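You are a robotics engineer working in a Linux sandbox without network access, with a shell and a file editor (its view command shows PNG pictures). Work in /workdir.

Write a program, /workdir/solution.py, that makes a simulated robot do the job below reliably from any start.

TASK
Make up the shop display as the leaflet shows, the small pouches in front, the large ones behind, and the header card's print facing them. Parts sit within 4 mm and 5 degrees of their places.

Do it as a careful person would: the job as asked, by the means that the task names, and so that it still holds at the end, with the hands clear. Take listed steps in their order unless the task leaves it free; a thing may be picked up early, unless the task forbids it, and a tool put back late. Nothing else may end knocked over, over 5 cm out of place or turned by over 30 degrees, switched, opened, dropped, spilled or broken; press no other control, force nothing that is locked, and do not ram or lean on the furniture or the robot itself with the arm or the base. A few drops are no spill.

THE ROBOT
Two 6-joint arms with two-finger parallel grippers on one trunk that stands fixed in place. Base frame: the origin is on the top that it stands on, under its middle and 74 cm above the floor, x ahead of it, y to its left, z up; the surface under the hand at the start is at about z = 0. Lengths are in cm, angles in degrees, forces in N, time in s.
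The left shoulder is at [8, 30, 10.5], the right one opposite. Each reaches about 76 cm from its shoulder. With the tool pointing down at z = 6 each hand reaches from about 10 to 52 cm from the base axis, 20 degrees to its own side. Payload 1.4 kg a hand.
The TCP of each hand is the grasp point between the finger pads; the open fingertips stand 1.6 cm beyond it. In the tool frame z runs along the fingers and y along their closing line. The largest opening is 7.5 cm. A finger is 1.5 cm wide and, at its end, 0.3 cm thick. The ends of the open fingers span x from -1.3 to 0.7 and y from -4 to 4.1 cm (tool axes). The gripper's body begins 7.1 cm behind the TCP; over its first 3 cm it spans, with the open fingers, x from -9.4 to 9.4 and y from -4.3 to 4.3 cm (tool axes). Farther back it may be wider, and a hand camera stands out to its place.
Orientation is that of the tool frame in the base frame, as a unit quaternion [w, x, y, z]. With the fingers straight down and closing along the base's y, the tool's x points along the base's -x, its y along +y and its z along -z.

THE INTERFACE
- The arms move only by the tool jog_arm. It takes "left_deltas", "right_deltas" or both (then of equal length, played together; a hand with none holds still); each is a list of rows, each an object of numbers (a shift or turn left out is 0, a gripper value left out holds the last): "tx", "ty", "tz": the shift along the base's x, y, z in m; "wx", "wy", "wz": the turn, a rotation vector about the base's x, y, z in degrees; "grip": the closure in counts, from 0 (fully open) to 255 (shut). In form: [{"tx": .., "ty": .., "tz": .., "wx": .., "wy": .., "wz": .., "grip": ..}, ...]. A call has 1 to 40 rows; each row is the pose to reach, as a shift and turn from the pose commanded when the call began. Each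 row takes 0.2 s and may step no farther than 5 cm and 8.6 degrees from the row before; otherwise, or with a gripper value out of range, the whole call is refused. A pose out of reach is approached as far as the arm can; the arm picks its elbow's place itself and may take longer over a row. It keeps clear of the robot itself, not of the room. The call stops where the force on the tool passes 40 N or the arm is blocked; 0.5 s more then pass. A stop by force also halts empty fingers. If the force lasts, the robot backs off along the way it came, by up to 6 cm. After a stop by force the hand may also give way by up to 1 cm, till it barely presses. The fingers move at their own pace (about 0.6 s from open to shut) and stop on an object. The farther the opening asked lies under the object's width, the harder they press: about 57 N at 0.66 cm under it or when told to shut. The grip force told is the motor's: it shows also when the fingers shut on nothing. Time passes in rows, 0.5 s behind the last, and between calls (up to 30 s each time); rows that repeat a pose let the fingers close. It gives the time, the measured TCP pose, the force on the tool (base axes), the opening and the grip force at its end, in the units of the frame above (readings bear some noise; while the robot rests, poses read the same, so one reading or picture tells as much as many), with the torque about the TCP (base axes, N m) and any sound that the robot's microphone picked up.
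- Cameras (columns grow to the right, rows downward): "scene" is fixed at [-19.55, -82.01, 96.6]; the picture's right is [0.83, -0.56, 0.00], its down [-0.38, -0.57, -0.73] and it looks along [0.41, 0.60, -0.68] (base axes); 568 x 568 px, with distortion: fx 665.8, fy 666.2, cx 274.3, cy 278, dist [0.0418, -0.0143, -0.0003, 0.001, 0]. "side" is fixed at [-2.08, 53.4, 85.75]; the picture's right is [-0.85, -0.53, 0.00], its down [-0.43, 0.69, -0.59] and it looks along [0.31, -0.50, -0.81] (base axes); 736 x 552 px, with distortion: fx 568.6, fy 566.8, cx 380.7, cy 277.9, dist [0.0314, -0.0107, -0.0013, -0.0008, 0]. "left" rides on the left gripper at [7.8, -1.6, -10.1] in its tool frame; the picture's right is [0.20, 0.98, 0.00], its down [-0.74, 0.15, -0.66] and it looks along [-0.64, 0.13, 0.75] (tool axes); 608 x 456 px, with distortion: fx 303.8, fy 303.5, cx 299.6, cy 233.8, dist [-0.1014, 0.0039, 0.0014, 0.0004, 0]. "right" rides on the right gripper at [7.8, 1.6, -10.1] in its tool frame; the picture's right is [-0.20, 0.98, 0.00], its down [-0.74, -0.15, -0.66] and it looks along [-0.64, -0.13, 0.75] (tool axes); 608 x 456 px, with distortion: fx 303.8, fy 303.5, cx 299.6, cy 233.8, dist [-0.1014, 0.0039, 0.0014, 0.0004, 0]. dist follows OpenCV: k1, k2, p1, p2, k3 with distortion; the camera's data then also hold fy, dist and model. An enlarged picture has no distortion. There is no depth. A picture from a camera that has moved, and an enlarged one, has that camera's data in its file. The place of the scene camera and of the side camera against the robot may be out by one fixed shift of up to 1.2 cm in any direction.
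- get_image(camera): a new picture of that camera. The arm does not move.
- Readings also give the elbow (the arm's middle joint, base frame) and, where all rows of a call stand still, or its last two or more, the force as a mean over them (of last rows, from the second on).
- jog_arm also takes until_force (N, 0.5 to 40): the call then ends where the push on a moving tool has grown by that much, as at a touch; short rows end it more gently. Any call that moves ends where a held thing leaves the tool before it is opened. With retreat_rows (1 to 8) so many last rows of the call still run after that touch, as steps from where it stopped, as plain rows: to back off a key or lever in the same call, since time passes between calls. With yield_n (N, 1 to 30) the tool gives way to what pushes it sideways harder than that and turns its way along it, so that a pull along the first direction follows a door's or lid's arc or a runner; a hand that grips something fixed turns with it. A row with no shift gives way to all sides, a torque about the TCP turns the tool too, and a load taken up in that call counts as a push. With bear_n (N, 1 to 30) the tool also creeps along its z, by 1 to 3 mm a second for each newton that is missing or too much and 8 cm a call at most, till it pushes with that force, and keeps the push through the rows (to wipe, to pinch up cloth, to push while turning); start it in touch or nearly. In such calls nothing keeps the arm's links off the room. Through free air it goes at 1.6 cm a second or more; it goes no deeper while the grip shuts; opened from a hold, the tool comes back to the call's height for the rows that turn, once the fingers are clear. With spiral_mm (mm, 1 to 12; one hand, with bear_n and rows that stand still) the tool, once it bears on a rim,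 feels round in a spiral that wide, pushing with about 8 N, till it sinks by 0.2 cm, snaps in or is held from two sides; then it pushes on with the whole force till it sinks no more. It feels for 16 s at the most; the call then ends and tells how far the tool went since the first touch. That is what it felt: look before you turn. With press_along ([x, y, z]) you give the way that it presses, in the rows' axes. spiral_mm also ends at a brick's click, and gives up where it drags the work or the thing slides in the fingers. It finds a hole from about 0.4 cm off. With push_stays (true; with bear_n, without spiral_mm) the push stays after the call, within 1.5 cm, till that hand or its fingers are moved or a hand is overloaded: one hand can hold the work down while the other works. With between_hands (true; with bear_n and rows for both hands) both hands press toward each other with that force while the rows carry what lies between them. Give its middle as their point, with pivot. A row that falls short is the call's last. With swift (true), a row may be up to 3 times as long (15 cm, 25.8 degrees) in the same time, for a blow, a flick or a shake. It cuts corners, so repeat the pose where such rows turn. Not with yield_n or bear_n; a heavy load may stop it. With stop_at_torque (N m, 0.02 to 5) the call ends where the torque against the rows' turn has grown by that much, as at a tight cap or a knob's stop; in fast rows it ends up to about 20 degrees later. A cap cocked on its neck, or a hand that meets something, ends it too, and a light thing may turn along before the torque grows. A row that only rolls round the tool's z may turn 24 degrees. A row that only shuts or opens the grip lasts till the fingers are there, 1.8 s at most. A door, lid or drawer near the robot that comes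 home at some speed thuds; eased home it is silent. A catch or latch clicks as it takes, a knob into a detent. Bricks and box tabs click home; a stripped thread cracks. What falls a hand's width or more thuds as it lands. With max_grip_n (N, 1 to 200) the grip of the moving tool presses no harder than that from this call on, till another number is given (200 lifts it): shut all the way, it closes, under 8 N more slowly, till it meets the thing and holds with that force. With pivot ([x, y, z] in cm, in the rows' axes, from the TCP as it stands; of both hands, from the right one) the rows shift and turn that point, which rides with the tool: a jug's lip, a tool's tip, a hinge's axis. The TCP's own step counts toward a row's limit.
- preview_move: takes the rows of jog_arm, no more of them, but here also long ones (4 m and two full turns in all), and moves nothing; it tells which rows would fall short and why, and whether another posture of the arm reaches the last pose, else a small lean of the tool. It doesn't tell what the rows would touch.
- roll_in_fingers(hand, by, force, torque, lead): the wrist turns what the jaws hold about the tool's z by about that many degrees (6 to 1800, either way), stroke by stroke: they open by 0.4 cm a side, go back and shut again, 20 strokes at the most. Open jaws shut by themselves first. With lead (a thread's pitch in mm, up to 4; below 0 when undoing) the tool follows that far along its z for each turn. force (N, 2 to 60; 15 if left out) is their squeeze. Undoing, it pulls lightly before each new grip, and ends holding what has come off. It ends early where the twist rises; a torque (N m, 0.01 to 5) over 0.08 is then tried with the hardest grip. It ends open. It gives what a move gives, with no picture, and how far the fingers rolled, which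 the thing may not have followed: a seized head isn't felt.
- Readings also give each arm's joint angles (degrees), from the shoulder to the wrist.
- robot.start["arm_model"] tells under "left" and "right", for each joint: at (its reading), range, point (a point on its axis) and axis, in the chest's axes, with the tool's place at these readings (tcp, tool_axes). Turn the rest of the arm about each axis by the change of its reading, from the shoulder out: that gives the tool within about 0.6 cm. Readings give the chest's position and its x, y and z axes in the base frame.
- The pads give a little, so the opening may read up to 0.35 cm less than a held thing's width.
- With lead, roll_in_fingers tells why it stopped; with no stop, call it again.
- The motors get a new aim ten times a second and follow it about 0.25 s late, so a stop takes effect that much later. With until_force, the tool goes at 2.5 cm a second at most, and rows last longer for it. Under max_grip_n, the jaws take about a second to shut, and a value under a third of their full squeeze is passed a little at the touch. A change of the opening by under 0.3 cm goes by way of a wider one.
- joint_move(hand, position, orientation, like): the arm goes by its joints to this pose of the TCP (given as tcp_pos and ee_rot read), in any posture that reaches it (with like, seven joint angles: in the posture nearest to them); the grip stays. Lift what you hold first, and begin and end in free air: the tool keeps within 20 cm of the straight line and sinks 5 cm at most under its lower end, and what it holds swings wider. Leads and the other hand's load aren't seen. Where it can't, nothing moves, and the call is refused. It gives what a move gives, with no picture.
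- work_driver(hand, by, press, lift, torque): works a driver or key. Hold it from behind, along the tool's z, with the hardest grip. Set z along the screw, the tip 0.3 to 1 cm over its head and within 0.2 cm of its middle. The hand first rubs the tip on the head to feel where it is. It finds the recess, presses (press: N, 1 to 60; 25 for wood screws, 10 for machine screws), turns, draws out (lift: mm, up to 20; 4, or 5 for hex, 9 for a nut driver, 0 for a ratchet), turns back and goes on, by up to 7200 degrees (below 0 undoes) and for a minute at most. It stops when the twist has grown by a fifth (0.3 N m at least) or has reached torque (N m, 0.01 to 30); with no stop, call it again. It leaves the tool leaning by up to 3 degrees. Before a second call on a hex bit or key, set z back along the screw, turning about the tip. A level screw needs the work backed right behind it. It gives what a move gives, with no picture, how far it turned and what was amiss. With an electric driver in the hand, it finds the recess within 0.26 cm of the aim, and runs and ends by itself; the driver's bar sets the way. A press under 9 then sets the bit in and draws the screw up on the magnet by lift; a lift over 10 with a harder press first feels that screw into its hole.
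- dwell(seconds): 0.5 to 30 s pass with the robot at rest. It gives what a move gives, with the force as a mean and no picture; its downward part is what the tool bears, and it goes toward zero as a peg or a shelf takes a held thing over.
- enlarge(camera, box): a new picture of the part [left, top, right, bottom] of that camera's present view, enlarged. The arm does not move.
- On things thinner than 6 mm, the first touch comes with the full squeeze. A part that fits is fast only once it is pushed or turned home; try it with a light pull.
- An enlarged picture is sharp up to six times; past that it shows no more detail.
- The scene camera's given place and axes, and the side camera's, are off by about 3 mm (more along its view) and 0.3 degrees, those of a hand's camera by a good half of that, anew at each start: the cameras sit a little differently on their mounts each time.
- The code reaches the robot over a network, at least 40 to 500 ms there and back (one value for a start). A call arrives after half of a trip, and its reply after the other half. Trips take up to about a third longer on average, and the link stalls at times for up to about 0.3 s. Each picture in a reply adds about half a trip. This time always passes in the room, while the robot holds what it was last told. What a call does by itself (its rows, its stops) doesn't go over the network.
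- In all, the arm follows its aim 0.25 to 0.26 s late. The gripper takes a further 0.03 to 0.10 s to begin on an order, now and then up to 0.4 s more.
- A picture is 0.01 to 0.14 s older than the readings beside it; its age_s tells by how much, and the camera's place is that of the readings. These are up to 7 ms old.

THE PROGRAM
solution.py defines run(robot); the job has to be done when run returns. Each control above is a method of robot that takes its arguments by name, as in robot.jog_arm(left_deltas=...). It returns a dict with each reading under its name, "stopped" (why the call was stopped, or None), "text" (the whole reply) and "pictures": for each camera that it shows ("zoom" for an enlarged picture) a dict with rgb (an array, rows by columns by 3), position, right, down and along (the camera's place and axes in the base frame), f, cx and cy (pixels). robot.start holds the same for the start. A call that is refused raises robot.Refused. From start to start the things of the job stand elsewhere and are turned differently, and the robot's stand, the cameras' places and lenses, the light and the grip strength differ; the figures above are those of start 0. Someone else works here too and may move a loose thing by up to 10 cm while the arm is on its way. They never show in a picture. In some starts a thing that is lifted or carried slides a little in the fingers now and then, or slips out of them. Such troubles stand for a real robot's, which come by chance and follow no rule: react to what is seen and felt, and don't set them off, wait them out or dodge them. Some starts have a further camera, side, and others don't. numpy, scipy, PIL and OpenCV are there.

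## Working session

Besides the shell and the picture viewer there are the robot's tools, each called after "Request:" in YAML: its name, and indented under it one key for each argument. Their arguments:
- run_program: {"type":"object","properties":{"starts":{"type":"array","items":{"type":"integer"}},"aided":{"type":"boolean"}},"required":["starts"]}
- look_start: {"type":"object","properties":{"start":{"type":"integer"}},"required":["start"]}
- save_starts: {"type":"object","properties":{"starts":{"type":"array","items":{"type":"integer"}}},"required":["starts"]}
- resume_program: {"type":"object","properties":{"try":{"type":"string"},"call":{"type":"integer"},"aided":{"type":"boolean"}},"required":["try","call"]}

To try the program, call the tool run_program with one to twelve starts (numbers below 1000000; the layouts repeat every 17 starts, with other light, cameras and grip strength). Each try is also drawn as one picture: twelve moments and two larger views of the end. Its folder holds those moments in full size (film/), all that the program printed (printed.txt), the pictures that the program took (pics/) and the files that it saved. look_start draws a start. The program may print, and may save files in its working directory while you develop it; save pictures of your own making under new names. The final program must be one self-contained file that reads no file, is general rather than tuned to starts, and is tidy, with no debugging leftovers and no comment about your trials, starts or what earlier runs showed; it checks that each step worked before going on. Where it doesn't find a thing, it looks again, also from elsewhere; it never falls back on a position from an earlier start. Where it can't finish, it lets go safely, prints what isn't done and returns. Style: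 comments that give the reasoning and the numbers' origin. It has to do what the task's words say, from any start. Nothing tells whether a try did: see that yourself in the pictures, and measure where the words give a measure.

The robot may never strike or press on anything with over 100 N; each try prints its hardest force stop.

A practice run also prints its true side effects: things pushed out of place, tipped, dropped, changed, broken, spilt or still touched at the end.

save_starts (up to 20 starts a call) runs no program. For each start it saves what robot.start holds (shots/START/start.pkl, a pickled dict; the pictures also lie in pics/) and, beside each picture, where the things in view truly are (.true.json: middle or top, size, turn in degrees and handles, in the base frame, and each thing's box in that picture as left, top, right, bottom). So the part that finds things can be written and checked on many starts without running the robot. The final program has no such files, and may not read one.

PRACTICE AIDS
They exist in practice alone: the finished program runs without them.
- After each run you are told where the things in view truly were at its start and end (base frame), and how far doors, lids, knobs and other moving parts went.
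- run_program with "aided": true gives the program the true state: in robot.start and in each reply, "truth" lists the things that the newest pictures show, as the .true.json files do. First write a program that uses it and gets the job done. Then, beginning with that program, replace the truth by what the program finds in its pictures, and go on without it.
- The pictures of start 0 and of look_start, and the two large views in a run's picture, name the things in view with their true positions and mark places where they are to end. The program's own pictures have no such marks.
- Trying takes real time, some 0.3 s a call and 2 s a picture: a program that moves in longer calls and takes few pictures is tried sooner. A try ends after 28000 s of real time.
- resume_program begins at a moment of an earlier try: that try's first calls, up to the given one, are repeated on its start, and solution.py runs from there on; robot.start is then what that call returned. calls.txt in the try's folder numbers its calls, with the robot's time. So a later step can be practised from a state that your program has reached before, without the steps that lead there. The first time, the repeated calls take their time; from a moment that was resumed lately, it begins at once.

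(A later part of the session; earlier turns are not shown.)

```bash
cd /workdir; cat src/a_base.py src/b_models.py
```

```text
"""Make up the shop display: dividers, pouches and header card, in the leaflet's order.

Lengths are in cm, angles in radians (DEG converts), poses are 4 x 4 matrices in the base frame.
"""
import itertools
from collections import namedtuple

import cv2
import numpy as np
from scipy.spatial import ConvexHull
from scipy.spatial.transform import Rotation

DEG = np.pi / 180
UP = np.array([0.0, 0.0, 1.0])
RNG = np.random.default_rng(0)


class Trouble(Exception):
    """A step didn't go as planned."""


# ---------------------------------------------------------------------------------- poses

def rot(vector):
    return cv2.Rodrigues(np.asarray(vector, float))[0]


def rotvec(R):
    return Rotation.from_matrix(R[:3, :3]).as_rotvec()


def pose(R=None, p=(0, 0, 0)):
    T = np.eye(4)
    if R is not None:
        T[:3, :3] = R
    T[:3, 3] = p
    return T


def shift(x=0.0, y=0.0, z=0.0):
    return pose(p=(x, y, z))


def turn(axis, angle):
    """Turn about coordinate axis 0, 1 or 2; an array of angles gives a stack of poses."""
    c, s = np.cos(angle), np.sin(angle)
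    T = np.zeros(np.shape(angle) + (4, 4))
    i, j = (axis + 1) % 3, (axis + 2) % 3
    T[..., axis, axis] = T[..., 3, 3] = 1
    T[..., i, i] = T[..., j, j] = c
    T[..., i, j], T[..., j, i] = -s, s
    return T


def shifts(points):
    """A stack of pure shifts."""
    T = np.tile(np.eye(4), np.shape(points)[:-1] + (1, 1))
    T[..., :3, 3] = points
    return T


def planar(x, y, yaw=0.0):
    return shift(x, y) @ turn(2, yaw)


def heading(T):
    return np.arctan2(T[1, 0], T[0, 0])


def flatten(T):
    return planar(T[0, 3], T[1, 3], heading(T))


def slant(T):
    """Angle between the frame's z axis and the vertical."""
    return np.arccos(np.clip(T[2, 2], -1, 1))


def inv(T):
    return pose(T[:3, :3].T, -T[:3, :3].T @ T[:3, 3])


def apply(T, points):
    return np.asarray(points, float) @ T[:3, :3].T + T[:3, 3]


def twist(x, centre):
    """Shift by x[:3] and turn by the rotation vector x[3:] about centre."""
    R = rot(x[3:])
    return pose(R, centre + x[:3] - R @ centre)


def difference(A, B):
    """Shift and rotation vector that take pose A to pose B."""
    return np.r_[B[:3, 3] - A[:3, 3], rotvec(B[:3, :3] @ A[:3, :3].T)]


def between(A, B, step=1.0, angle=4 * DEG):
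    """Poses on the straight way from A (left out) to B."""
    d = difference(A, B)
    n = int(max(norm(d[:3]) / step, norm(d[3:]) / angle)) + 1
    return [twist(d * i / n, A[:3, 3]) @ A for i in range(1, n + 1)]


def norm(v):
    return np.linalg.norm(v, axis=-1)


def unit(v):
    return v / (norm(v)[..., None] + 1e-12)


def spread(cm, degrees, frame=None):
    """Covariance of a twist from its standard deviations along and about the frame's axes."""
    root = np.diag(np.r_[np.broadcast_to(cm, 3), np.broadcast_to(degrees, 3) * DEG] + 1e-6)
    if frame is not None:
        root = np.kron(np.eye(2), frame[:3, :3]) @ root
    return root @ root.T


# ----------------------------------------------------------------------------- kinematics
# Link lengths and ranges are those of robot.start["arm_model"]. The six angles here are base,
# shoulder, elbow, wrist pitch, wrist yaw and roll, with the same signs for both arms.

ARM_BASE = {"left": shift(6.0, 30.0, 10.5), "right": shift(6.0, -30.0, 10.5)}
LIMITS = np.array([[-148, 148], [-88, 118], [-88, 85], [-88, 88], [-88, 88], [-118, 118]]) * DEG
JOINT_AXIS = (2, 1, 1, 1, 2, 0)
SHOULDER, UPPER_ARM, FOREARM, WRIST = 2.0, 26.4, (24.5, 6.0), 7.4
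JOINT_STEP = [shift(), shift(SHOULDER), shift(z=UPPER_ARM), shift(FOREARM[0], 0, FOREARM[1]),
              shift(WRIST), shift()]
TOOL_OFFSET = np.array([4.4, 0.0, 16.63])
TOOL_TURN = turn(1, np.pi / 2)


def links(base, q):
    """Frames of the six links and the tool, for one set of angles or a stack of them."""
    T, frames = base, []
    for i in range(6):
        T = T @ JOINT_STEP[i] @ turn(JOINT_AXIS[i], q[..., i])
        frames.append(T)
    return np.stack(frames + [T @ TOOL_TURN @ shift(*TOOL_OFFSET)], -3)


def forward(base, q):
    return links(base, q)[..., 6, :, :]


def inverse(base, T):
    """Angles (elbow up) that give the tool pose T, or a stack of them; NaN if out of reach."""
    wrist = inv(base) @ T @ shift(*-TOOL_OFFSET) @ TOOL_TURN.T
    x, y, z = np.moveaxis(wrist[..., :3, 3], -1, 0)
    swing = np.arctan2(y, x)
    M = turn(2, -swing) @ wrist
    pitch, yaw = np.arctan2(-M[..., 2, 0], M[..., 0, 0]), np.arcsin(np.clip(M[..., 1, 0], -1, 1))
    N = turn(2, -yaw) @ turn(1, -pitch) @ M
    r, h = np.hypot(x, y) - SHOULDER - WRIST * np.cos(pitch), z + WRIST * np.sin(pitch)
    d, fore = np.hypot(r, h), np.hypot(*FOREARM)
    d = np.where((d > 3) & (d < UPPER_ARM + fore - 0.3), d, np.nan)
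    shoulder = np.arctan2(r, h) - np.arccos((UPPER_ARM ** 2 + d * d - fore ** 2) / (2 * UPPER_ARM * d))
    slope = (np.arctan2(UPPER_ARM * np.cos(shoulder) - h, r - UPPER_ARM * np.sin(shoulder))
             + np.arctan2(FOREARM[1], FOREARM[0]))
    return np.stack([swing, shoulder, slope - shoulder, (pitch - slope + np.pi) % (2 * np.pi) - np.pi, yaw,
                     np.arctan2(N[..., 2, 1], N[..., 1, 1])], -1)


def pointing(yaw, tilt=0.0, lean=0.0):
    """Tool with the fingers down and its camera looking toward the heading yaw. tilt swings the
    fingertips toward that heading, lean along their closing line."""
    return turn(2, yaw) @ turn(1, -tilt) @ turn(0, lean) @ turn(1, np.pi)
# ------------------------------------------------------------------- models of the things

TABLE, WOOD, WHITE, NAVY, BLUE, ORANGE, RED, GREEN, UNKNOWN, PAPER, ROOM, INK = range(12)
# How each surface differs from the grey table: log brightness, warmth, greenness (see tones).
LOOK = np.array([[0, 0, 0], [0, 0.27, 0.01], [0.3, 0.05, 0], [-0.7, -0.4, -0.05], [-0.4, -0.5, -0.14],
                 [-0.1, 0.52, -0.1], [-0.45, 0.55, -0.29], [-0.2, 0.14, 0.33], [0, 0, 0], [0.4, 0.03, 0]])


def prism(outline, axis, low, high, material=WOOD):
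    """A convex outline (in the other two axes, in their order) drawn out along an axis, as
    eight bounding planes, a material and its edges."""
    n, flat = len(outline), [a for a in range(3) if a != axis]
    corners = np.zeros((2, n, 3))
    corners[:, :, flat] = outline
    corners[0, :, axis], corners[1, :, axis] = sorted((low, high))
    following = np.roll(corners, -1, 1)
    planes = np.tile([0.0, 0.0, 0.0, 1e3], (8, 1))
    normals = unit(np.cross(following[0] - corners[0], np.eye(3)[axis]))
    normals *= np.sign(((corners[0] - corners[0].mean(0)) * normals).sum(1))[:, None]
    planes[:n] = np.c_[normals, (normals * corners[0]).sum(1)]
    planes[n, [axis, 3]], planes[n + 1, [axis, 3]] = (-1, -min(low, high)), (1, max(low, high))
    edges = np.concatenate([np.stack([corners, following], 2).reshape(-1, 2, 3), corners.swapaxes(0, 1)])
    return planes, material, edges


def block(x, y, z, material=WOOD):
    return prism([(x[0], y[0]), (x[1], y[0]), (x[1], y[1]), (x[0], y[1])], 2, *z, material)


class Solid:
    """A thing made of prisms. If its front is given, that is the material of its -y faces."""

    def __init__(self, parts, front=None):
        self.planes = np.array([part[0] for part in parts], np.float32)
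        self.materials = np.array([part[1] for part in parts])
        self.edges = np.concatenate([part[2] for part in parts])
        self.low, self.high = self.edges.min((0, 1)), self.edges.max((0, 1))
        self.front = front

    def lines(self, eye):
        return self.edges

    def skin(self, step):
        """Rows of point, normal times area and material, spread over its bounding box."""
        rows = []
        for axis, side in itertools.product(range(3), (-1, 1)):
            count = np.maximum(np.rint((self.high - self.low) / step), 1)
            count[axis] = 1
            size = (self.high - self.low) / count
            material = self.front if self.front is not None and (axis, side) == (1, -1) else self.materials[0]
            if np.delete(size, axis).min() > 2 * CARD:
                for index in np.ndindex(*count.astype(int)):
                    point = self.low + (np.add(index, 0.5) + side * np.eye(3)[axis] / 2) * size
                    rows.append([*point, *(side * np.eye(3)[axis] * size.prod() / size[axis]), material])
        return np.array(rows)

    def cast(self, eye, rays):
        """Distance (inf for a miss), material and normal where the rays first meet it."""
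        normals = self.planes[..., :3].swapaxes(0, 1)
        slope = (normals.reshape(-1, 3) @ rays.T.astype(np.float32)).reshape(8, -1, len(rays))
        slope[np.abs(slope) < 1e-7] = 1e-7
        t = (self.planes[..., 3].T - normals @ eye.astype(np.float32))[..., None] / slope
        enter, leave = np.where(slope < 0, t, -1e9), np.where(slope > 0, t, 1e9).min(0)
        first = enter.max(0)
        first = np.where((first < leave) & (first > 0), first, np.inf)
        part, ray = first.argmin(0), np.arange(len(rays))
        normal, material = normals[enter[:, part, ray].argmax(0), part], self.materials[part]
        if self.front is not None:
            material = np.where(normal[:, 1] < -0.9, self.front, material)
        return first[part, ray], material, normal


class Round:
    """A thing of stacked cones round z; the profile lists (z, radius, material from there up)."""

    def __init__(self, profile):
        self.z, self.r, self.materials = (np.array(column) for column in zip(*profile))
        self.slope = np.diff(self.r) / np.diff(self.z)
        self.low = np.array([-self.r.max(), -self.r.max(), self.z[0]])
        self.high = np.array([self.r.max(), self.r.max(), self.z[-1]])

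    def lines(self, eye):
        """Its rings, and the two outlines of each cone as seen from the eye."""
        def at(i, angle):
            return np.stack(np.broadcast_arrays(self.r[i] * np.cos(angle), self.r[i] * np.sin(angle), self.z[i]), -1)

        rings = at(np.arange(len(self.z))[:, None], np.linspace(0, 2 * np.pi, 37))
        cone = np.arange(len(self.slope))
        cosine = (self.r[:-1] + self.slope * (eye[2] - self.z[:-1])) / np.hypot(eye[0], eye[1])
        cone = cone[np.abs(cosine) < 1]
        angles = np.arctan2(eye[1], eye[0]) + np.arccos(cosine[cone]) * np.array([[-1], [1]])
        return np.concatenate([np.stack([rings[:, :-1], rings[:, 1:]], 2).reshape(-1, 2, 3),
                               np.stack([at(cone, angles), at(cone + 1, angles)], 2).reshape(-1, 2, 3)])

    def skin(self, step):
        rows = []
        for z0, z1, r0, r1, material in zip(self.z, self.z[1:], self.r, self.r[1:], self.materials):
            rings = max(round(np.hypot(z1 - z0, r1 - r0) / step), 1)
            for u in (np.arange(rings) + 0.5) / rings:
                z, r = z0 + u * (z1 - z0), r0 + u * (r1 - r0)
                count = max(round(2 * np.pi * r / step), 2)
                for angle in (np.arange(count) + len(rows) * 0.618) * 2 * np.pi / count:
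                    out = np.array([np.cos(angle), np.sin(angle), 0])
                    normal = ((z1 - z0) * out + (r0 - r1) * UP) * 2 * np.pi * r / count / rings
                    rows.append([*(r * out + z * UP), *normal, material])
        return np.array(rows)

    def cast(self, eye, rays):
        k, r = self.slope[:, None], (self.r[:-1] + self.slope * (eye[2] - self.z[:-1]))[:, None]
        a = (rays[:, :2] ** 2).sum(1) - (k * rays[:, 2]) ** 2
        b = rays[:, :2] @ eye[:2] - r * k * rays[:, 2]
        with np.errstate(invalid="ignore", divide="ignore"):
            t = (-b - np.sqrt(b * b - a * (eye[:2] @ eye[:2] - r * r))) / a
            z = eye[2] + t * rays[:, 2]
            t = np.where((z >= self.z[:-1, None]) & (z <= self.z[1:, None]) & (t > 0), t, np.inf)
        # Shading is too uneven on cloth to be foretold, so no normal is given.
        return t.min(0), self.materials[t.argmin(0)], np.zeros_like(rays)


# Sizes below were measured in close-up pictures.
# Tray frame: origin under its middle, x along it, +y toward the header's slot.
TRAY_X, TRAY_Y, TRAY_HEIGHT, WALL, FLOOR = 13.4, 10.45, 4.4, 0.6, 0.6
GUIDE_Y, CROSS_X, SLOT_Y = (-3.517, 2.817), (-6.4, 0.0, 6.4), 9.65
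ROW_Y, COLUMN_X = (-6.7, -0.35, 6.0), (-9.6, -3.2, 3.2, 9.6)
CARD, DIVIDER_HEIGHT = 0.3, 3.8
# Rack frame: origin under its middle, x along the cards, +y toward the header card.
RACK_FLOOR, RACK_DEPTH, RACK_PITCH = 0.8, 1.5, 3.6
POUCH_RADIUS, POUCH_HEIGHTS = 2.2, (7.2, 9.0, 10.8)
COLOURS = {BLUE: "blue", ORANGE: "orange", RED: "red", GREEN: "green"}
LEAFLET_HALF, LEAFLET_LENGTH, LEAFLET_LEAN, LEAFLET_FOOT = 21.0, 30.3, 30 * DEG, 20.5


def make_tray():
    def lip(back, face, bottom):
        """Cross-section of a rib or wall with a lead-in chamfer on its face."""
        return [(back, bottom), (face, bottom), (face, TRAY_HEIGHT - 0.45),
                (face - np.sign(face - back) * 0.23, TRAY_HEIGHT), (back, TRAY_HEIGHT)]

    x, y, z = TRAY_X - WALL, TRAY_Y - WALL, (0, TRAY_HEIGHT)
    parts = [block((-x, x), (-TRAY_Y, -y), z), block((-x, x), (-y, y), (0, FLOOR)),
             prism(lip(TRAY_Y, y, 0), 0, -x, x), prism(lip(SLOT_Y - 0.5, SLOT_Y - 0.2, FLOOR), 0, -x, x)]
    for end in (-1, 1):
        parts.append(block((end * x, end * TRAY_X), (-TRAY_Y, TRAY_Y), z))
        parts += [prism(lip(guide + side * 0.6, guide + side * 0.2, FLOOR), 0, end * x, end * (x - 0.6))
                  for guide in GUIDE_Y for side in (-1, 1)]
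    parts.append(block((-x, x), (-TRAY_Y - 0.004, -TRAY_Y), (0.6, 3.9), WHITE))
    parts += [block((column - 2.9, column + 2.9), (-TRAY_Y - 0.008, -TRAY_Y), (1.05, 3.45), colour)
              for column, colour in zip(COLUMN_X, COLOURS)]
    return Solid(parts)


def make_divider(half, slots, slots_up, material):
    """Card frame: origin in the middle of the lower edge, x along it, z up."""
    top, root, mouth = DIVIDER_HEIGHT, DIVIDER_HEIGHT - 1.95, DIVIDER_HEIGHT - 0.44
    outlines, ends = [[(-half, 0), (half, 0), (half, root), (-half, root)]], [-half, *slots, half]
    for a, b in zip(ends, ends[1:]):
        left = [(a, top), (a, root)] if a == -half else [(a + 0.4, top), (a + 0.19, mouth), (a + 0.19, root)]
        right = [(b, root), (b, top)] if b == half else [(b - 0.19, root), (b - 0.19, mouth), (b - 0.4, top)]
        outlines.append(left + right)
    return Solid([prism([(x, z if slots_up else top - z) for x, z in outline], 1, -CARD / 2, CARD / 2, material)
                  for outline in outlines])


def make_rack():
    parts = [block((-7.4, 7.4), (-10.2, 10.2), (0, RACK_FLOOR))]
    for y, end, side in itertools.product((np.arange(6) - 2.5) * RACK_PITCH, (-1, 1), (-1, 1)):
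        parts.append(block((end * 4.7, end * 6.8), (y + side * 0.2, y + side * 0.8), (RACK_FLOOR, RACK_FLOOR + RACK_DEPTH)))
    return Solid(parts)


def make_pouch(height, colour):
    """Pouch frame: origin in the middle of its foot, z up. The white band and the gathered top
    are alike in all sizes."""
    top = [(4.14, 2.19, WHITE), (1.86, POUCH_RADIUS, colour), (1.35, 2.1, colour), (1.0, 1.84, colour),
           (0.55, 0.85, colour), (0.01, 0.9, colour), (0, 0, colour)]
    return Round([(0, 0, colour), (0.01, 1.86, colour), (0.3, 2.17, colour)]
                 + [(height - below, radius, material) for below, radius, material in top])


def make_leaflet():
    """Leaflet frame: origin under the middle of its lower edge, x away from the reader."""
    x, z = LEAFLET_LENGTH * np.sin(LEAFLET_LEAN), LEAFLET_LENGTH * np.cos(LEAFLET_LEAN)
    return Solid([prism([(-0.3, 0.1), (0.1, 0), (x + 0.1, z), (x - 0.3, z + 0.1)], 1, -LEAFLET_HALF, LEAFLET_HALF, PAPER)])


TRAY, RACK, LEAFLET = make_tray(), make_rack(), make_leaflet()
LONG = make_divider(12.7, CROSS_X, True, WOOD)
SHORT = make_divider(9.4, (-3.167, 3.167), False, WHITE)
HEADER = Solid([block((-12.6, 12.6), (-CARD / 2, CARD / 2), (0, 16.5))], front=NAVY)
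# The cards as they stand in the rack; the tall header leans back by 3 degrees.
RACKED = [(card, shift(0, (i - 2.5) * RACK_PITCH, RACK_FLOOR) @ turn(0, -3 * DEG * (card is HEADER)))
          for i, card in enumerate([SHORT] * 3 + [LONG] * 2 + [HEADER])]


# The mast between the arms, as rods (end, end, radius).
MAST = [((0, 0, 0), (0, 0, 6), 5.5), ((1, 0, 9), (-15, 0, 54), 2.4), ((-15.5, 0, 55), (-17.5, 0, 62), 3.3)]


def cast(things, eye, rays):
    """Distance, material and normal of what each ray meets first among (solid, pose) pairs."""
    distance, material = np.full(len(rays), np.inf), np.full(len(rays), TABLE)
    normal = np.zeros_like(rays)
    for solid, T in things:
        origin, local = apply(inv(T), eye), rays @ T[:3, :3] + 1e-9
        t = (np.stack([solid.low - 0.01, solid.high + 0.01]) - origin)[:, None] / local
        near = np.flatnonzero(t.min(0).max(1) < np.minimum(t.max(0).min(1), distance))
        if len(near):
            t, m, n = solid.cast(origin, local[near])
            nearer = t < distance[near]
            hit = near[nearer]
            distance[hit], material[hit], normal[hit] = t[nearer], m[nearer], n[nearer] @ T[:3, :3].T
    return distance, material, normal


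def moved(M, things):
    return [(solid, M @ T) for solid, T in things]
```

```bash
cd /workdir; cat src/c_vision.py
```

```text
# ------------------------------------------------------------- fitting models to pictures

TONE_WEIGHT = np.array([1.0, 2.0, 2.0])


def tones(rgb):
    """Log brightness, warmth and greenness; the 30 keeps dark grain from reading as colour."""
    total = rgb.sum(-1) + 30
    red, green, blue = rgb[..., 0], rgb[..., 1], rgb[..., 2]
    return np.stack([np.log(total), (red - blue) / total, (green - (red + blue) / 2) / total], -1)


def picture_pose(picture):
    u, _, vt = np.linalg.svd(np.array([picture["right"], picture["down"], picture["along"]], float).T)
    return pose(u @ vt, picture["position"])


class View:
    """A picture, its camera's pose T, and the pixels that the robot itself covers."""

    def __init__(self, picture, T=None):
        self.rgb = picture["rgb"]
        self.height, self.width = self.rgb.shape[:2]
        self.focal = np.array([picture["f"], picture.get("fy", picture["f"])], float)
        self.centre = np.array([picture["cx"], picture["cy"]], float)
        self.dist = np.array(picture.get("dist", np.zeros(5)), float)
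        self.T = picture_pose(picture) if T is None else T
        self.smooth = cv2.GaussianBlur(self.rgb.astype(np.float32), (0, 0), 0.7)
        self.covered = np.zeros((self.height, self.width), np.uint8)

    @property
    def eye(self):
        return self.T[:3, 3]

    def project(self, points):
        """Pixels and depths."""
        Q = (points - self.eye) @ self.T[:3, :3]
        x, y = Q[..., 0] / np.maximum(Q[..., 2], 0.5), Q[..., 1] / np.maximum(Q[..., 2], 0.5)
        k1, k2, p1, p2, _ = self.dist
        r2 = np.minimum(x * x + y * y, 2.5)
        gain = 1 + k1 * r2 + k2 * r2 * r2
        bent = np.stack([x * gain + 2 * p1 * x * y + p2 * (r2 + 2 * x * x),
                         y * gain + 2 * p2 * x * y + p1 * (r2 + 2 * y * y)], -1)
        return bent * self.focal + self.centre, Q[..., 2]

    def slack(self, points):
        """Pixels that an edge there may be out by: one, and 0.6 mm for the error of the models."""
        return np.hypot(1, 0.06 * self.focal[0] / np.maximum(norm(points - self.eye), 6))

    def rays(self, pixels):
        xy = cv2.undistortPoints(((pixels - self.centre) / self.focal).reshape(-1, 1, 2), np.eye(3), self.dist)
        return unit(np.c_[xy[:, 0], np.ones(len(xy))] @ self.T[:3, :3].T)

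    def lookup(self, image, pixels):
        column = np.clip(np.rint(pixels[..., 0]), 0, self.width - 1).astype(int)
        return image[np.clip(np.rint(pixels[..., 1]), 0, self.height - 1).astype(int), column]

    def shows(self, points, border=4):
        """The points' pixels, and whether they are in the picture and not covered."""
        pixels, depth = self.project(points)
        inside = (pixels > border).all(-1) & (pixels < np.array([self.width, self.height]) - 1 - border).all(-1)
        return pixels, inside & (depth > 2) & (self.lookup(self.covered, pixels) == 0)

    def cover_spheres(self, centres, radii):
        around = np.linspace(0, 2 * np.pi, 12, endpoint=False)[:, None]
        for centre, radius in zip(centres, radii):
            sight = unit(centre - self.eye)
            a = unit(np.cross(sight, self.T[:3, 1]))
            self.cover_hull(centre + radius * (np.cos(around) * a + np.sin(around) * np.cross(sight, a)))

    def cover_hull(self, points):
        pixels, depth = self.project(points)
        if depth.min() > 1:
            cv2.fillConvexPoly(self.covered, cv2.convexHull(np.rint(pixels).astype(np.int32)), 1)

    def cover_gripper(self, tool, opening, pad=0.2):
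        """The camera's own fingers and body, as convex pieces with a margin for the mount."""
        # Finger sections: z, x from, x to, thickness.
        sections = [(1.6, -0.65, 0.65, 0.27), (-1.3, -3.0, 0.7, 0.65), (-6.8, -8.5, 0.7, 2.7), (-8.5, -10, 0.7, 2.7)]
        for side, pair in itertools.product((-1, 1), zip(sections, sections[1:])):
            self.cover_hull(apply(tool, [(x, side * (opening / 2 + y), z + pad) for z, a, b, thick in pair
                                         for x in (a - pad, b + pad) for y in (-pad, thick + pad)]))
        self.cover_hull(apply(tool, list(itertools.product((-6, 1), (-4.6, 4.6), (-6.2, -10.5)))))


class Edges:
    """Points along the visible edges of some things, each with the direction across it in the
    picture and the change of tone that is expected in that direction. Offsets across an edge are
    counted in steps of its slack."""

    def __init__(self, view, targets, others=(), gap=5):
        lines = np.concatenate([apply(T, solid.lines(apply(inv(T), view.eye))) for solid, T in targets])
        along = lines[:, 1] - lines[:, 0]
        ends = view.project(lines)[0]
        length = (np.minimum(norm(ends[:, 1] - ends[:, 0]), norm(along) * view.focal[0] / 6)
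                  / view.slack(lines.mean(1)))
        count = np.minimum(length / gap + (np.arange(len(lines)) * 0.618) % 1, 300).astype(int)
        line = np.repeat(np.arange(len(lines)), count)
        share = (np.arange(len(line)) - np.repeat(np.cumsum(count) - count, count) + 0.5) / count[line]
        points = lines[line, 0] + along[line] * share[:, None]
        keep = np.unique(np.rint(points / 0.03).astype(int) @ (1, 1 << 16, 1 << 32), return_index=True)[1]
        keep = keep[view.shows(points[keep])[1]]
        points, along = points[keep], unit(along[line[keep]])

        # An edge shows where the rays just to either side of it meet different surfaces.
        reach, sight = norm(points - view.eye), unit(points - view.eye)
        across = unit(np.cross(sight, along))
        (near_a, mat_a, normal_a), (near_b, mat_b, normal_b) = (
            cast([*targets, *others], view.eye, unit(points + side * 0.012 * across - view.eye)) for side in (-1, 1))
        change = LOOK[mat_b] - LOOK[mat_a]
        # Faces that look up are lighter; wood is lighter or darker than the table by the light.
        change[:, 0] += 0.45 * (normal_b[:, 2] - normal_a[:, 2]) - 0.2 * (norm(normal_b) - norm(normal_a))
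        change[(mat_a != mat_b) & (np.minimum(mat_a, mat_b) <= WOOD)
               & ~np.isin(np.maximum(mat_a, mat_b), (WHITE, NAVY, PAPER)), 0] = 0
        change *= TONE_WEIGHT
        with np.errstate(invalid="ignore"):
            # A hollow corner only darkens softly, so it can't be placed.
            hollow = ((np.abs(near_a - near_b) < 0.35) & (mat_a == mat_b)
                      & (((normal_b - normal_a) * across).sum(1) < 0))
        keep = ((np.abs(np.minimum(near_a, near_b) - reach) < 0.35) & ~hollow & (norm(change) > 0.15)
                & (mat_a != UNKNOWN) & (mat_b != UNKNOWN))
        self.view, self.points, self.change = view, points[keep], unit(change[keep])
        self.pixels = view.project(self.points)[0]
        self.along = unit(view.project(self.points + 0.02 * along[keep])[0] - self.pixels)
        sideways = view.project(self.points + 0.02 * across[keep])[0] - self.pixels
        self.slack = view.slack(self.points)[:, None]
        self.across = unit(sideways - (sideways * self.along).sum(1)[:, None] * self.along) * self.slack

    def __len__(self):
        return len(self.points)

    def move(self, M):
        self.points = apply(M, self.points)
        self.pixels = self.view.project(self.points)[0]

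    def jacobian(self, centre):
        """Steps across each edge for a unit of each part of a twist about centre."""
        return np.stack([((self.view.project(apply(twist(x, centre), self.points))[0] - self.pixels)
                          * self.across).sum(1) * 1e3 for x in 1e-3 * np.eye(6)], 1) / self.slack ** 2

    def profiles(self, reach, rows=slice(None)):
        """Offsets across the edges in half steps, and at each the change of tone in the expected
        direction and the plain contrast."""
        offsets, rgb = np.arange(-reach - 1, reach + 1.01, 0.5), 0
        for aside in (-1.5, 0, 1.5):
            at = ((self.pixels[rows] + aside * self.along[rows])[:, None]
                  + self.across[rows, None] * offsets[:, None]).astype(np.float32)
            rgb = rgb + cv2.remap(self.view.smooth, at, None, cv2.INTER_LINEAR, borderMode=cv2.BORDER_REPLICATE) / 3
        tone = tones(rgb) * TONE_WEIGHT
        strength = ((tone[:, 4:] - tone[:, :-4]) * self.change[rows, None]).sum(2)
        strength *= self.view.lookup(self.view.covered, at[:, 2:-2]) == 0
        return offsets[2:-2], strength.astype(np.float32), norm(rgb[:, 3:-1] - rgb[:, 1:-3])

    def match(self, reach):
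        """Offset of the best fitting edge in the picture within reach, and whether there is one."""
        offsets, strength, contrast = self.profiles(reach)
        peak = (strength >= cv2.dilate(strength, np.ones((1, 5)))) & (strength > 0.035)
        peak[:, [0, 1, -2, -1]] = False
        score = peak * np.minimum(strength, 0.2) * np.exp(-0.5 * (offsets / (0.6 * reach)) ** 2)
        row, k = np.arange(len(self)), np.clip(score.argmax(1), 3, len(offsets) - 4)
        k += contrast[row[:, None], k[:, None] + np.arange(-2, 3)].argmax(1) - 2
        a, b, c = (contrast[row, k + i] for i in (-1, 0, 1))
        return offsets[k] + 0.5 * np.clip((a - c) / np.minimum(2 * (a - 2 * b + c), -1e-6), -0.5, 0.5), score.max(1) > 0


def rough_twist(edge_sets, centre, covariance):
    """Search the prior for the twist that lays the most edge points on edges of the pictures:
    random tries, then ever finer ones round the best."""
    root = np.linalg.cholesky(covariance)
    rows = slice(None, None, 1 + sum(map(len, edge_sets)) // 350)
    J = np.concatenate([edges.jacobian(centre)[rows] @ root for edges in edge_sets]).astype(np.float32)
    scatter = np.percentile(norm(J), 70)
    reach = int(np.clip(3 * scatter, 6, 120))
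    strength = np.concatenate([edges.profiles(reach, rows)[1] for edges in edge_sets])
    peak = (strength > 0.042) & (strength >= cv2.dilate(strength, np.ones((1, 5))))
    index, width = np.arange(peak.shape[1]), peak.shape[1]
    before = index - np.maximum.accumulate(np.where(peak, index, -999), 1)
    after = np.minimum.accumulate(np.where(peak, index, 999)[:, ::-1], 1)[:, ::-1] - index
    to_peak = np.minimum(before, after) / 2
    tries, step, tolerance = np.vstack([np.zeros(6), RNG.normal(size=(4000, 6))]), 0.5, max(scatter / 4, 1.2)
    while True:
        table = np.exp(-0.5 * (to_peak / tolerance) ** 2)
        table -= table.mean(1, keepdims=True)
        table[:, [0, -1]] = 0
        column = np.clip(2 * (tries.astype(np.float32) @ J.T + reach) + 0.5, 0, width - 1).astype(int)
        score = table.ravel()[column + np.arange(len(J)) * width].mean(1) - 0.002 * (tries ** 2).sum(1)
        best = tries[np.argsort(-score)[:60]]
        if tolerance <= 1.2 and step < 0.1:
            return root @ best[0]
        tolerance, step = max(tolerance * 0.75, 1.2), step * 0.72
        shape = np.linalg.cholesky(np.linalg.inv(2 * J.T @ J / len(J) / tolerance ** 2 + np.eye(6) / max(step, 0.15) ** 2))
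        tries = np.vstack([best, np.repeat(best, 25, 0) + RNG.normal(size=(1500, 6)) @ shape.T])


class Fit:
    """The rigid move M of the targets that lays their edges on those in the views, given a prior
    covariance about centre. count edge points agree to a step; share is their part of all."""

    def __init__(self, views, targets, others, centre, covariance, search=True):
        def sample(x):
            sets = [Edges(view, moved(twist(x, centre), targets), others) for view in views]
            return [edges for edges in sets if len(edges) > 3]

        self.M, self.centre, self.information = np.eye(4), centre, np.zeros((6, 6))
        self.covariance, self.count, self.share, self.expected = covariance, 0, 0.0, 0
        x, prior = np.zeros(6), np.linalg.inv(covariance)
        edge_sets = sample(x)
        if search and edge_sets:
            x = rough_twist(edge_sets, centre, covariance)
            edge_sets = sample(x)
        for reach in (6, 5, 4, 3, 3):
            if reach == 4:
                edge_sets = sample(x)
            if not edge_sets:
                return
            offsets, found = (np.concatenate(part) for part in zip(*[edges.match(reach) for edges in edge_sets]))
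            J = np.concatenate([edges.jacobian(centre + x[:3]) for edges in edge_sets])
            dx = np.zeros(6)
            for _ in range(6):
                # Neighbouring points err alike, so each counts as if it were good to 2.5 steps.
                weight = found / (1 + ((offsets - J @ dx) / (0.25 * reach)) ** 2) ** 2 / 6
                information = J.T @ (J * weight[:, None])
                dx = np.linalg.solve(information + prior, J.T @ (weight * offsets) - prior @ x)
            for edges in edge_sets:
                edges.move(twist(dx, centre + x[:3]))
            x = np.r_[x[:3] + dx[:3], rotvec(rot(dx[3:]) @ rot(x[3:]))]
        self.x, self.M, self.information = x, twist(x, centre), information
        self.covariance = np.linalg.inv(information + prior)
        self.expected, self.count = len(found), int((found & (np.abs(offsets - J @ dx) < 1)).sum())
        self.share = self.count / self.expected

    @property
    def good(self):
        """Fits that hold have shares of 0.6 to 0.95, those that miss have under 0.45."""
        return self.share > 0.52 and self.count > 20
```

```bash
cd /workdir; cat src/d_find.py src/e_plan.py
```

```text
# --------------------------------------------------------- searching the whole table top

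def likelihoods():
    """Log chance of each colour class in a picture (columns) for each true material (rows)."""
    table = np.full((INK + 1, UNKNOWN + 1), 0.015)
    for material, chances in {
            TABLE: {TABLE: 0.7, WHITE: 0.17, WOOD: 0.04}, ROOM: {TABLE: 0.25, WHITE: 0.6, WOOD: 0.15},
            WOOD: {WOOD: 0.8, TABLE: 0.06, WHITE: 0.03}, WHITE: {WHITE: 0.4, TABLE: 0.5, WOOD: 0.06},
            PAPER: {WHITE: 0.75, TABLE: 0.12, WOOD: 0.1}, INK: {WOOD: 0.75, WHITE: 0.15, TABLE: 0.1},
            NAVY: {NAVY: 0.5, BLUE: 0.3, TABLE: 0.08, WHITE: 0.06},
            **{c: {c: 0.85, TABLE: 0.04, WHITE: 0.02, WOOD: 0.02} for c in COLOURS}}.items():
        table[material, list(chances)] = list(chances.values())
    table[BLUE, NAVY], table[:, UNKNOWN] = 0.1, 1
    return np.log(table).astype(np.float32)


LIKELIHOOD = likelihoods()
TABLE_TOP = np.array([(x, y, 0.0) for x in range(4, 62, 2) for y in range(-50, 62, 2)])


def balanced(view):
    """Hue, saturation and value, after the grey table has given the white balance."""
    pixels, shown = view.shows(TABLE_TOP)
    samples = view.lookup(view.smooth, pixels[shown]) if shown.sum() > 40 else view.smooth[::8, ::8].reshape(-1, 3)
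    saturation = 1 - samples.min(1) / (samples.max(1) + 1)
    samples = samples[saturation <= max(min(np.percentile(saturation, 60), 0.22), np.percentile(saturation, 10))]
    grey = np.median(samples[samples.sum(1) >= np.percentile(samples.sum(1), 20)], 0)
    return cv2.split(cv2.cvtColor(view.smooth / grey.astype(np.float32), cv2.COLOR_RGB2HSV))


def colour_classes(view):
    """Each pixel's material by its hue."""
    hue, saturation, value = balanced(view)
    hue = (hue + 30) % 360 - 30
    seen = np.where(value > 1.2, WHITE, TABLE).astype(np.uint8)
    for material, low, high, least in ((WOOD, 20, 48, 0.26), (ORANGE, 7, 23, 0.55), (RED, -15, 7, 0.45),
                                       (GREEN, 70, 130, 0.4), (NAVY, 210, 250, 0.27), (BLUE, 215, 250, 0.62)):
        seen[(hue > low) & (hue <= high) & (saturation > least) & (value > 0.12)] = material
    return seen


def print_classes(view):
    """WHITE for paper and wall alike, WOOD for anything printed on white."""
    _, saturation, value = balanced(view)
    size = int(view.focal[0] * 10 / norm(view.eye - (55, 15, 10))) | 1
    lightness = cv2.blur(value * (1 - saturation), (size // 10 | 1,) * 2)
    paper = cv2.morphologyEx(lightness, cv2.MORPH_CLOSE, np.ones((size, size), np.uint8))
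    return np.where(paper < 1.05, TABLE, np.where(lightness < 0.8 * paper, WOOD, WHITE)).astype(np.uint8)


def skin_of(things, step):
    rows = [(solid.skin(step), T) for solid, T in things]
    return np.vstack([np.c_[apply(T, skin[:, :3]), skin[:, 3:6] @ T[:3, :3].T, skin[:, 6]] for skin, T in rows])


def grid(x, y, step):
    return np.array([(a, b, 0.0) for a in np.arange(x[0], x[1] + 1e-6, step) for b in np.arange(y[0], y[1] + 1e-6, step)])


def around(p, half, step):
    return grid((p[0] - half, p[0] + half), (p[1] - half, p[1] + half), step)


class Survey:
    """Tells how much better the pictures' colours are explained with a thing at some place than
    without it: the gain in log chance, summed over its visible surface in square cm."""

    CELL = 3

    def __init__(self, views, classify=colour_classes):
        self.views, self.seen = views, [classify(view) for view in views]
        for view, seen in zip(views, self.seen):
            seen[view.covered > 0] = seen[[0, -1]] = seen[:, [0, -1]] = UNKNOWN
        self.rays = [view.rays((np.mgrid[:view.height // self.CELL + 1, :view.width // self.CELL + 1]
                                .reshape(2, -1).T[:, ::-1] + 0.5) * self.CELL - 0.5) for view in views]

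    def layer(self, things):
        """Distance and material of the things on a coarse raster of each picture."""
        return [cast(things, view.eye, rays)[:2] for view, rays in zip(self.views, self.rays)]

    @staticmethod
    def merge(layers):
        merged = []
        for stack in zip(*layers):
            distance, material = (np.array(part) for part in zip(*stack))
            merged.append((distance.min(0), np.take_along_axis(material, distance.argmin(0)[None], 0)[0]))
        return merged

    def probe(self, skin, places):
        """For a skin shifted to each of the places: what every picture shows at its points."""
        probes = []
        for view, seen in zip(self.views, self.seen):
            points = (places[:, None] + skin[:, :3]).astype(np.float32)
            to_eye = view.eye.astype(np.float32) - points
            distance = np.sqrt(np.einsum("ijk,ijk->ij", to_eye, to_eye))
            area = np.einsum("ijk,jk->ij", to_eye, skin[:, 3:6].astype(np.float32)) / distance
            place, point = np.nonzero(area > 0)
            pixels, depth = view.project(points[place, point])
            column, row = np.clip(pixels + 0.5, 0, (view.width - 1, view.height - 1)).astype(np.int32).T
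            shown = (depth > 3) & (seen[row, column] != UNKNOWN)
            place, point, column, row = place[shown], point[shown], column[shown], row[shown]
            probes.append((place.astype(np.int32), point.astype(np.int16), seen[row, column],
                           row // self.CELL * (view.width // self.CELL + 1) + column // self.CELL,
                           distance[place, point], area[place, point]))
        return probes, len(places)

    def gains(self, probe, materials, backdrop):
        probes, count = probe
        total, materials = np.zeros(count), materials.astype(int)
        for (place, point, seen, cell, distance, area), (far, behind) in zip(probes, backdrop):
            gain = LIKELIHOOD[materials[point], seen] - LIKELIHOOD[behind[cell], seen]
            total += np.bincount(place, gain * area * (distance < far[cell] + 0.3), count)
        return total

    def best_poses(self, skin, places, turns, backdrop, count, step):
        """The best few distinct (gain, pose) among the places and turns, each refined."""
        def scores(T, spots):
            turned = np.c_[apply(T, skin[:, :3]), skin[:, 3:6] @ T[:3, :3].T]
            return self.gains(self.probe(turned, spots), skin[:, 6], backdrop)

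        table, found = np.array([scores(T, places) for T in turns]), []
        for _ in range(count):
            k, i = np.unravel_index(table.argmax(), table.shape)
            alike = [norm(rotvec(T @ inv(turns[k]))) < 25 * DEG for T in turns]
            table[np.ix_(alike, norm(places - places[i]) < 2.6 * step)] = -np.inf
            T, place = turns[k], places[i]
            for scale in (1, 0.4):
                spots = around(place, step * scale, step * scale / 2)
                options = [turn(2, angle * scale * DEG) @ T for angle in (-6, -3, 0, 3, 6)]
                local = np.array([scores(option, spots) for option in options])
                k, i = np.unravel_index(local.argmax(), local.shape)
                T, place = options[k], spots[i]
            found.append((local.max(), shift(*place) @ T))
        return sorted(found, key=lambda entry: -entry[0])


def yaws(low, high, step):
    return turn(2, np.arange(low, high, step) * DEG)


def best_fitting(views, poses, things, others, covariance):
    """Of several rough poses of the things, the one whose edges fit best, with the count and
    share of fitting edge points. Each picture is fitted alone, as each camera errs its own way."""
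    results = []
    for T in poses:
        fits = [Fit([view], moved(T, things), others, T[:3, 3], covariance) for view in views]
        best = max(fits, key=lambda fit: 2 * fit.count - fit.expected)
        # With the camera's error, the thing seems above or below the table: follow the line of sight.
        seen, eye = best.M @ T, views[fits.index(best)].eye
        seen[:3, 3] -= (seen[:3, 3] - eye) * seen[2, 3] / (seen[2, 3] - eye[2])
        results.append((sum(max(2.5 * fit.count - fit.expected, 0) for fit in fits), flatten(seen), best))
    return max(results, key=lambda result: result[0])[1:]


ROUGH = spread((1.2, 1.2, 1), (0.5, 0.5, 3))


def find_tray(survey, backdrop, places, contents, others):
    """The tray's outline doesn't tell front from back; the edges of its labels and slot do."""
    rough = survey.best_poses(skin_of(contents, 3), places, yaws(0, 180 if len(contents) == 1 else 360, 12), backdrop, 4, 2)
    poses = [T @ turn(2, flip) for gain, T in rough if gain >= min(0.5 * rough[0][0], rough[0][0]) for flip in (0, np.pi)]
    return best_fitting(survey.views, poses, contents, others, ROUGH)


def find_rack(survey, backdrop, places, contents, others):
    rough = survey.best_poses(skin_of(contents, 4), places, yaws(0, 360, 12), backdrop, 3, 2)
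    return best_fitting(survey.views, [T for _, T in rough], contents, others, ROUGH)


def find_leaflet(views, places, others):
    """The wall is as white as the sheet, so it is told by where its title and pictures are."""
    pictures = ([(10, 28.9, 10, 1), (10, 5.2, 3.2, 3.2), (-10, 5, 4.4, 3.4)] + [(y, 22.1, 3.9, 2.3) for y in (15, 5, -5, -15)]
                + [(15, 13.3, 3.9, 2.3), (5, 13.2, 2.8, 2.5), (-5, 13.3, 2.4, 2.5)])
    lean = turn(1, LEAFLET_LEAN)
    rows = [[*apply(lean, (-0.3, y, z)), *apply(lean, (-4, 0, 0)),
             INK if any(abs(y - a) < wide and abs(z - b) < high for a, b, wide, high in pictures) else PAPER]
            for y in np.arange(-19, 20, 2) for z in np.arange(1, 30, 2)]
    survey = Survey(views, print_classes)
    backdrop = [(distance, np.full_like(material, ROOM)) for distance, material in survey.layer(others)]
    return survey.best_poses(np.array(rows), places, yaws(-70, 71, 10), backdrop, 5, 2.5)[0]


def find_pouches(survey, backdrop, places, solids):
    """Gain and place of each standing pouch. They hide one another, so each in turn is put at its
    best place among the others, and pouches of one colour are tried in each other's places."""
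    skins = [solid.skin(1.3) for solid in solids]
    probes = {}
    for solid, skin in zip(solids, skins):
        if solid.high[2] not in probes:
            probes[solid.high[2]] = survey.probe(skin, places)
    spot, layers, gain = {}, {}, {}

    def best(i, leave_out, near=None):
        rest = [j for j in spot if j not in leave_out]
        behind = survey.merge([backdrop] + [layers[j] for j in rest])

        def pick(spots, probe):
            gains = survey.gains(probe, skins[i][:, 6], behind)
            for j in rest:
                gains[norm(spots - spot[j]) < 2 * POUCH_RADIUS - 0.6] = -np.inf
            return gains.max(), spots[gains.argmax()]

        if near is None:
            near = pick(places, probes[solids[i].high[2]])[1]
        spots = around(near, 1.8, 0.3)
        return pick(spots, survey.probe(skins[i], spots))

    def put(i, found):
        gain[i], spot[i] = found
        layers[i] = survey.layer([(solids[i], shift(*spot[i]))])

    order = sorted(range(len(solids)), key=lambda i: -solids[i].high[2])
    for _ in range(4):
        before = dict(spot)
        for i in order:
            put(i, best(i, [i]))
        for i, j in itertools.combinations(order, 2):
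            if solids[i].materials[0] == solids[j].materials[0]:
                kept, swapped = ([best(i, [i, j], spot[a]), best(j, [i, j], spot[b])] for a, b in ((i, j), (j, i)))
                if swapped[0][0] + swapped[1][0] > kept[0][0] + kept[1][0]:
                    put(i, swapped[0])
                    put(j, swapped[1])
        if before and all(norm(before[i] - spot[i]) < 0.7 for i in order):
            break
    return [(gain[i], spot[i]) for i in range(len(solids))]
# ------------------------------------------------------------------------ keeping clear

def chain(link, a, b, radius, count):
    return [(link, *p, radius) for p in np.linspace(a, b, count)]


# The arm as spheres (link, x, y, z, radius), sized from pictures of it; link 6 is the tool.
ARM_SPHERES = np.array(
    chain(1, (0, 0, 8), (0, 0, 22), 3.8, 5)
    + chain(2, (0, -2, 0), (0, 2, 0), 3.8, 2) + chain(2, (5, -2, 6), (5, 2, 6), 3.5, 2)
    + chain(2, (9, 0, 6), (24.5, 0, 6), 3.6, 5)
    + chain(3, (4, 0, 4), (7.4, 0, 0), 3.2, 2)
    + [(3, 7.4 + 1.6 * np.cos(a), 1.6 * np.sin(a), z, 1.6) for a in np.arange(6) * np.pi / 3 for z in (5.5, 8.2)]
    + chain(6, (-4.4, 0, -11.5), (-4.4, 0, -16.6), 3.1, 3)
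    + [(6, x, y, z, 1.1) for x in np.linspace(-8.5, -0.4, 6) for y in (-3.2, 3.2) for z in (-7.9, -9.3)]
    + [(6, x, y, -8.6, 1.4) for x in (-8.3, -0.6) for y in (-1.1, 1.1)])
# One finger, measured from its pad's face: wedge-shaped, straight on the camera's side.
FINGER_SPHERES = np.array(
    [(0, 0.1, 1.25, 0.35), (0.3, 0.2, 0.3, 0.35), (-0.9, 0.2, 0.3, 0.35), (0.2, 0.25, -1.0, 0.45),
     (-2.0, 0.25, -1.0, 0.45), (0.1, 0.5, -2.5, 0.65), (-3.2, 0.5, -2.5, 0.65), (-1.5, 0.5, -2.5, 0.65),
     (-0.1, 0.8, -4.2, 0.9), (-4.6, 0.8, -4.2, 0.9), (-2.3, 0.8, -4.2, 0.9),
     (-0.5, 1.3, -6.2, 1.3), (-3.2, 1.3, -6.2, 1.3), (-6.0, 1.3, -6.2, 1.3), (-8.7, 1.3, -6.9, 1.3)])
FULL_OPENING = 7.5


def spheres_of(hand, opening=FULL_OPENING, load=()):
    """All spheres of an arm; load holds (x, y, z, radius) rows in the tool frame."""
    side = -1 if hand == "left" else 1
    camera = chain(6, (0.5, 0.6 * side, -11.5), (6, 1.4 * side, -11.3), 0.9, 4) + [(6, 8.5, 1.8 * side, -11.2, 1.9)]
    fingers = [(6, x, s * (y + opening / 2), z, r) for x, y, z, r in FINGER_SPHERES for s in (-1, 1)]
    return np.vstack([ARM_SPHERES, camera, fingers] + [(6, *row) for row in load])


def spheres_in(solid):
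    """Rows of (x, y, z, radius) that stand for a carried pouch or card."""
    if isinstance(solid, Round):
        return np.array([(0, 0, z, POUCH_RADIUS) for z in np.linspace(1.5, solid.high[2] - 2, 4)])
    xs, zs = (np.linspace(solid.low[i] + 0.3, solid.high[i] - 0.3, int((solid.high - solid.low)[i] / 2) + 2) for i in (0, 2))
    return np.array([(x, 0, z, 0.4) for i, x in enumerate(xs) for j, z in enumerate(zs)
                     if x in xs[[0, -1]] or z in zs[[0, -1]] or i % 2 + j % 2 == 0])


def place_spheres(frames, spheres):
    frames = frames[..., spheres[:, 0].astype(int), :3, :]
    return (frames[..., :3] @ spheres[:, 1:4, None])[..., 0] + frames[..., 3]


class Obstacles:
    """The table, boxes (pose, low corner, high corner) and rods (end, end, radius). Where things
    may stand that aren't known yet, the hand has to stay over the height floor."""

    def __init__(self, boxes, rods, floor=0.0):
        frames = np.array([inv(T @ shift(*np.add(low, high) / 2)) for T, low, high in boxes])
        self.axes = frames[:, :3, :3].transpose(2, 1, 0).reshape(3, -1).astype(np.float32)
        self.origin = frames[:, :3, 3].T.ravel().astype(np.float32)
        self.half = np.array([np.subtract(high, low) / 2 for _, low, high in boxes], np.float32).T
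        self.start = np.array([rod[0] for rod in rods], np.float32)
        along = np.array([rod[1] for rod in rods], np.float32) - self.start
        self.length, self.along = norm(along), unit(along)
        self.radius, self.floor = np.array([rod[2] for rod in rods], np.float32), floor

    def distance(self, points):
        P = points.reshape(-1, 3).astype(np.float32)
        out = np.abs(P @ self.axes + self.origin).reshape(len(P), 3, -1) - self.half
        boxes = np.sqrt((np.maximum(out, 0) ** 2).sum(1)) + np.minimum(out.max(1), 0)
        t = P @ self.along.T - (self.start * self.along).sum(1)
        u = np.clip(t, 0, self.length)
        square = (P * P).sum(1)[:, None] - 2 * P @ self.start.T + (self.start ** 2).sum(1) - 2 * t * u + u * u
        rods = np.sqrt(np.maximum(square, 0)) - self.radius
        return np.minimum(P[:, 2], np.minimum(boxes.min(1), rods.min(1))).reshape(points.shape[:-1])


class Planner:
    """Ways through joint space that keep one arm, with its load, clear of the obstacles."""

    def __init__(self, arm, spheres, obstacles):
        self.arm, self.spheres, self.obstacles = arm, spheres, obstacles
        self.outer = spheres[:, 0] >= 3

    def gaps(self, q):
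        """Each sphere's place, and its distance from the obstacles and from its own upper arm."""
        frames, foot = links(self.arm.base, q), self.arm.base[:3, 3]
        P = place_spheres(frames, self.spheres)
        own = P[..., 2] - self.obstacles.floor
        for a, b, radius in ((foot * (1, 1, 0), foot, 4.5), (frames[..., 1, None, :3, 3], frames[..., 2, None, :3, 3], 3.8)):
            u = np.clip(((P - a) * (b - a)).sum(-1) / ((b - a) ** 2).sum(-1), 0, 1)
            own = np.minimum(own, norm(P - a - u[..., None] * (b - a)) - radius)
        return P, np.minimum(self.obstacles.distance(P), np.where(self.outer, own, np.inf)) - self.spheres[:, 4]

    def clearance(self, q):
        return self.gaps(q)[1].min(-1)

    def way(self, start, goal, margin):
        """Corner angles from start to goal. The margin holds but for the ends, where a sphere
        that is nearer than that has to gain room as it moves away."""
        ends = [self.gaps(q) for q in (start, goal)]

        def clear(q):
            (P, gaps), need = self.gaps(q), margin
            for there, gap in ends:
                need = np.minimum(need, gap - 0.15 + 0.1 * norm(P - there))
            return (gaps >= need).all() and usual_posture(q).all()

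        def free(a, b):
            # The weights are each joint's longest lever, so nothing moves over 1.2 cm a step.
            q = np.linspace(a, b, int(norm((b - a) * (55, 55, 42, 32, 28, 16)) / 1.2) + 2)
            return clear(q[4::9] if len(q) > 4 else q) and clear(q)

        if free(start, goal):
            return [start, goal]
        trees = [[[start]], [[goal]]]
        for attempt in range(2000):
            grown, other = trees[attempt % 2], trees[1 - attempt % 2]
            route = grown[RNG.integers(len(grown)) if attempt > 40 else 0]
            # Most ways round lead over things, so new corners lean toward a raised arm.
            step = RNG.normal(size=6) * (0.3, 0.2, 0.2, 0.3, 0.3, 0.5) + (0, -0.25, 0, -0.1, 0, 0)
            q = np.clip(route[-1] + step * RNG.uniform(0.3, 1.15) ** 2, *(self.arm.limits + (4 * DEG, -4 * DEG)).T)
            if not free(route[-1], q):
                continue
            grown.append(route + [q])
            for rest in sorted(other, key=lambda r: norm(r[-1] - q))[:3]:
                if free(q, rest[-1]):
                    corners = (grown[-1] + rest[::-1])[::1 if attempt % 2 == 0 else -1]
                    short, i = [start], 0
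                    while i < len(corners) - 1:
                        i = next(j for j in range(len(corners) - 1, i, -1)
                                 if j == i + 1 or free(corners[i], corners[j]))
                        short.append(corners[i])
                    return short
        raise Trouble(f"no clear way for the {self.arm.hand} arm")


def usual_posture(q):
    """Rows give tool poses, and the robot finds the same angles for them only away from the
    stretched elbow and with the wrist ahead of the arm's foot."""
    slope = q[..., 1] + q[..., 2]
    ahead = (SHOULDER + UPPER_ARM * np.sin(q[..., 1]) + FOREARM[0] * np.cos(slope) + FOREARM[1] * np.sin(slope)
             + WRIST * np.cos(slope + q[..., 3]))
    return (ahead > 5) & (q[..., 2] > -66 * DEG)
```

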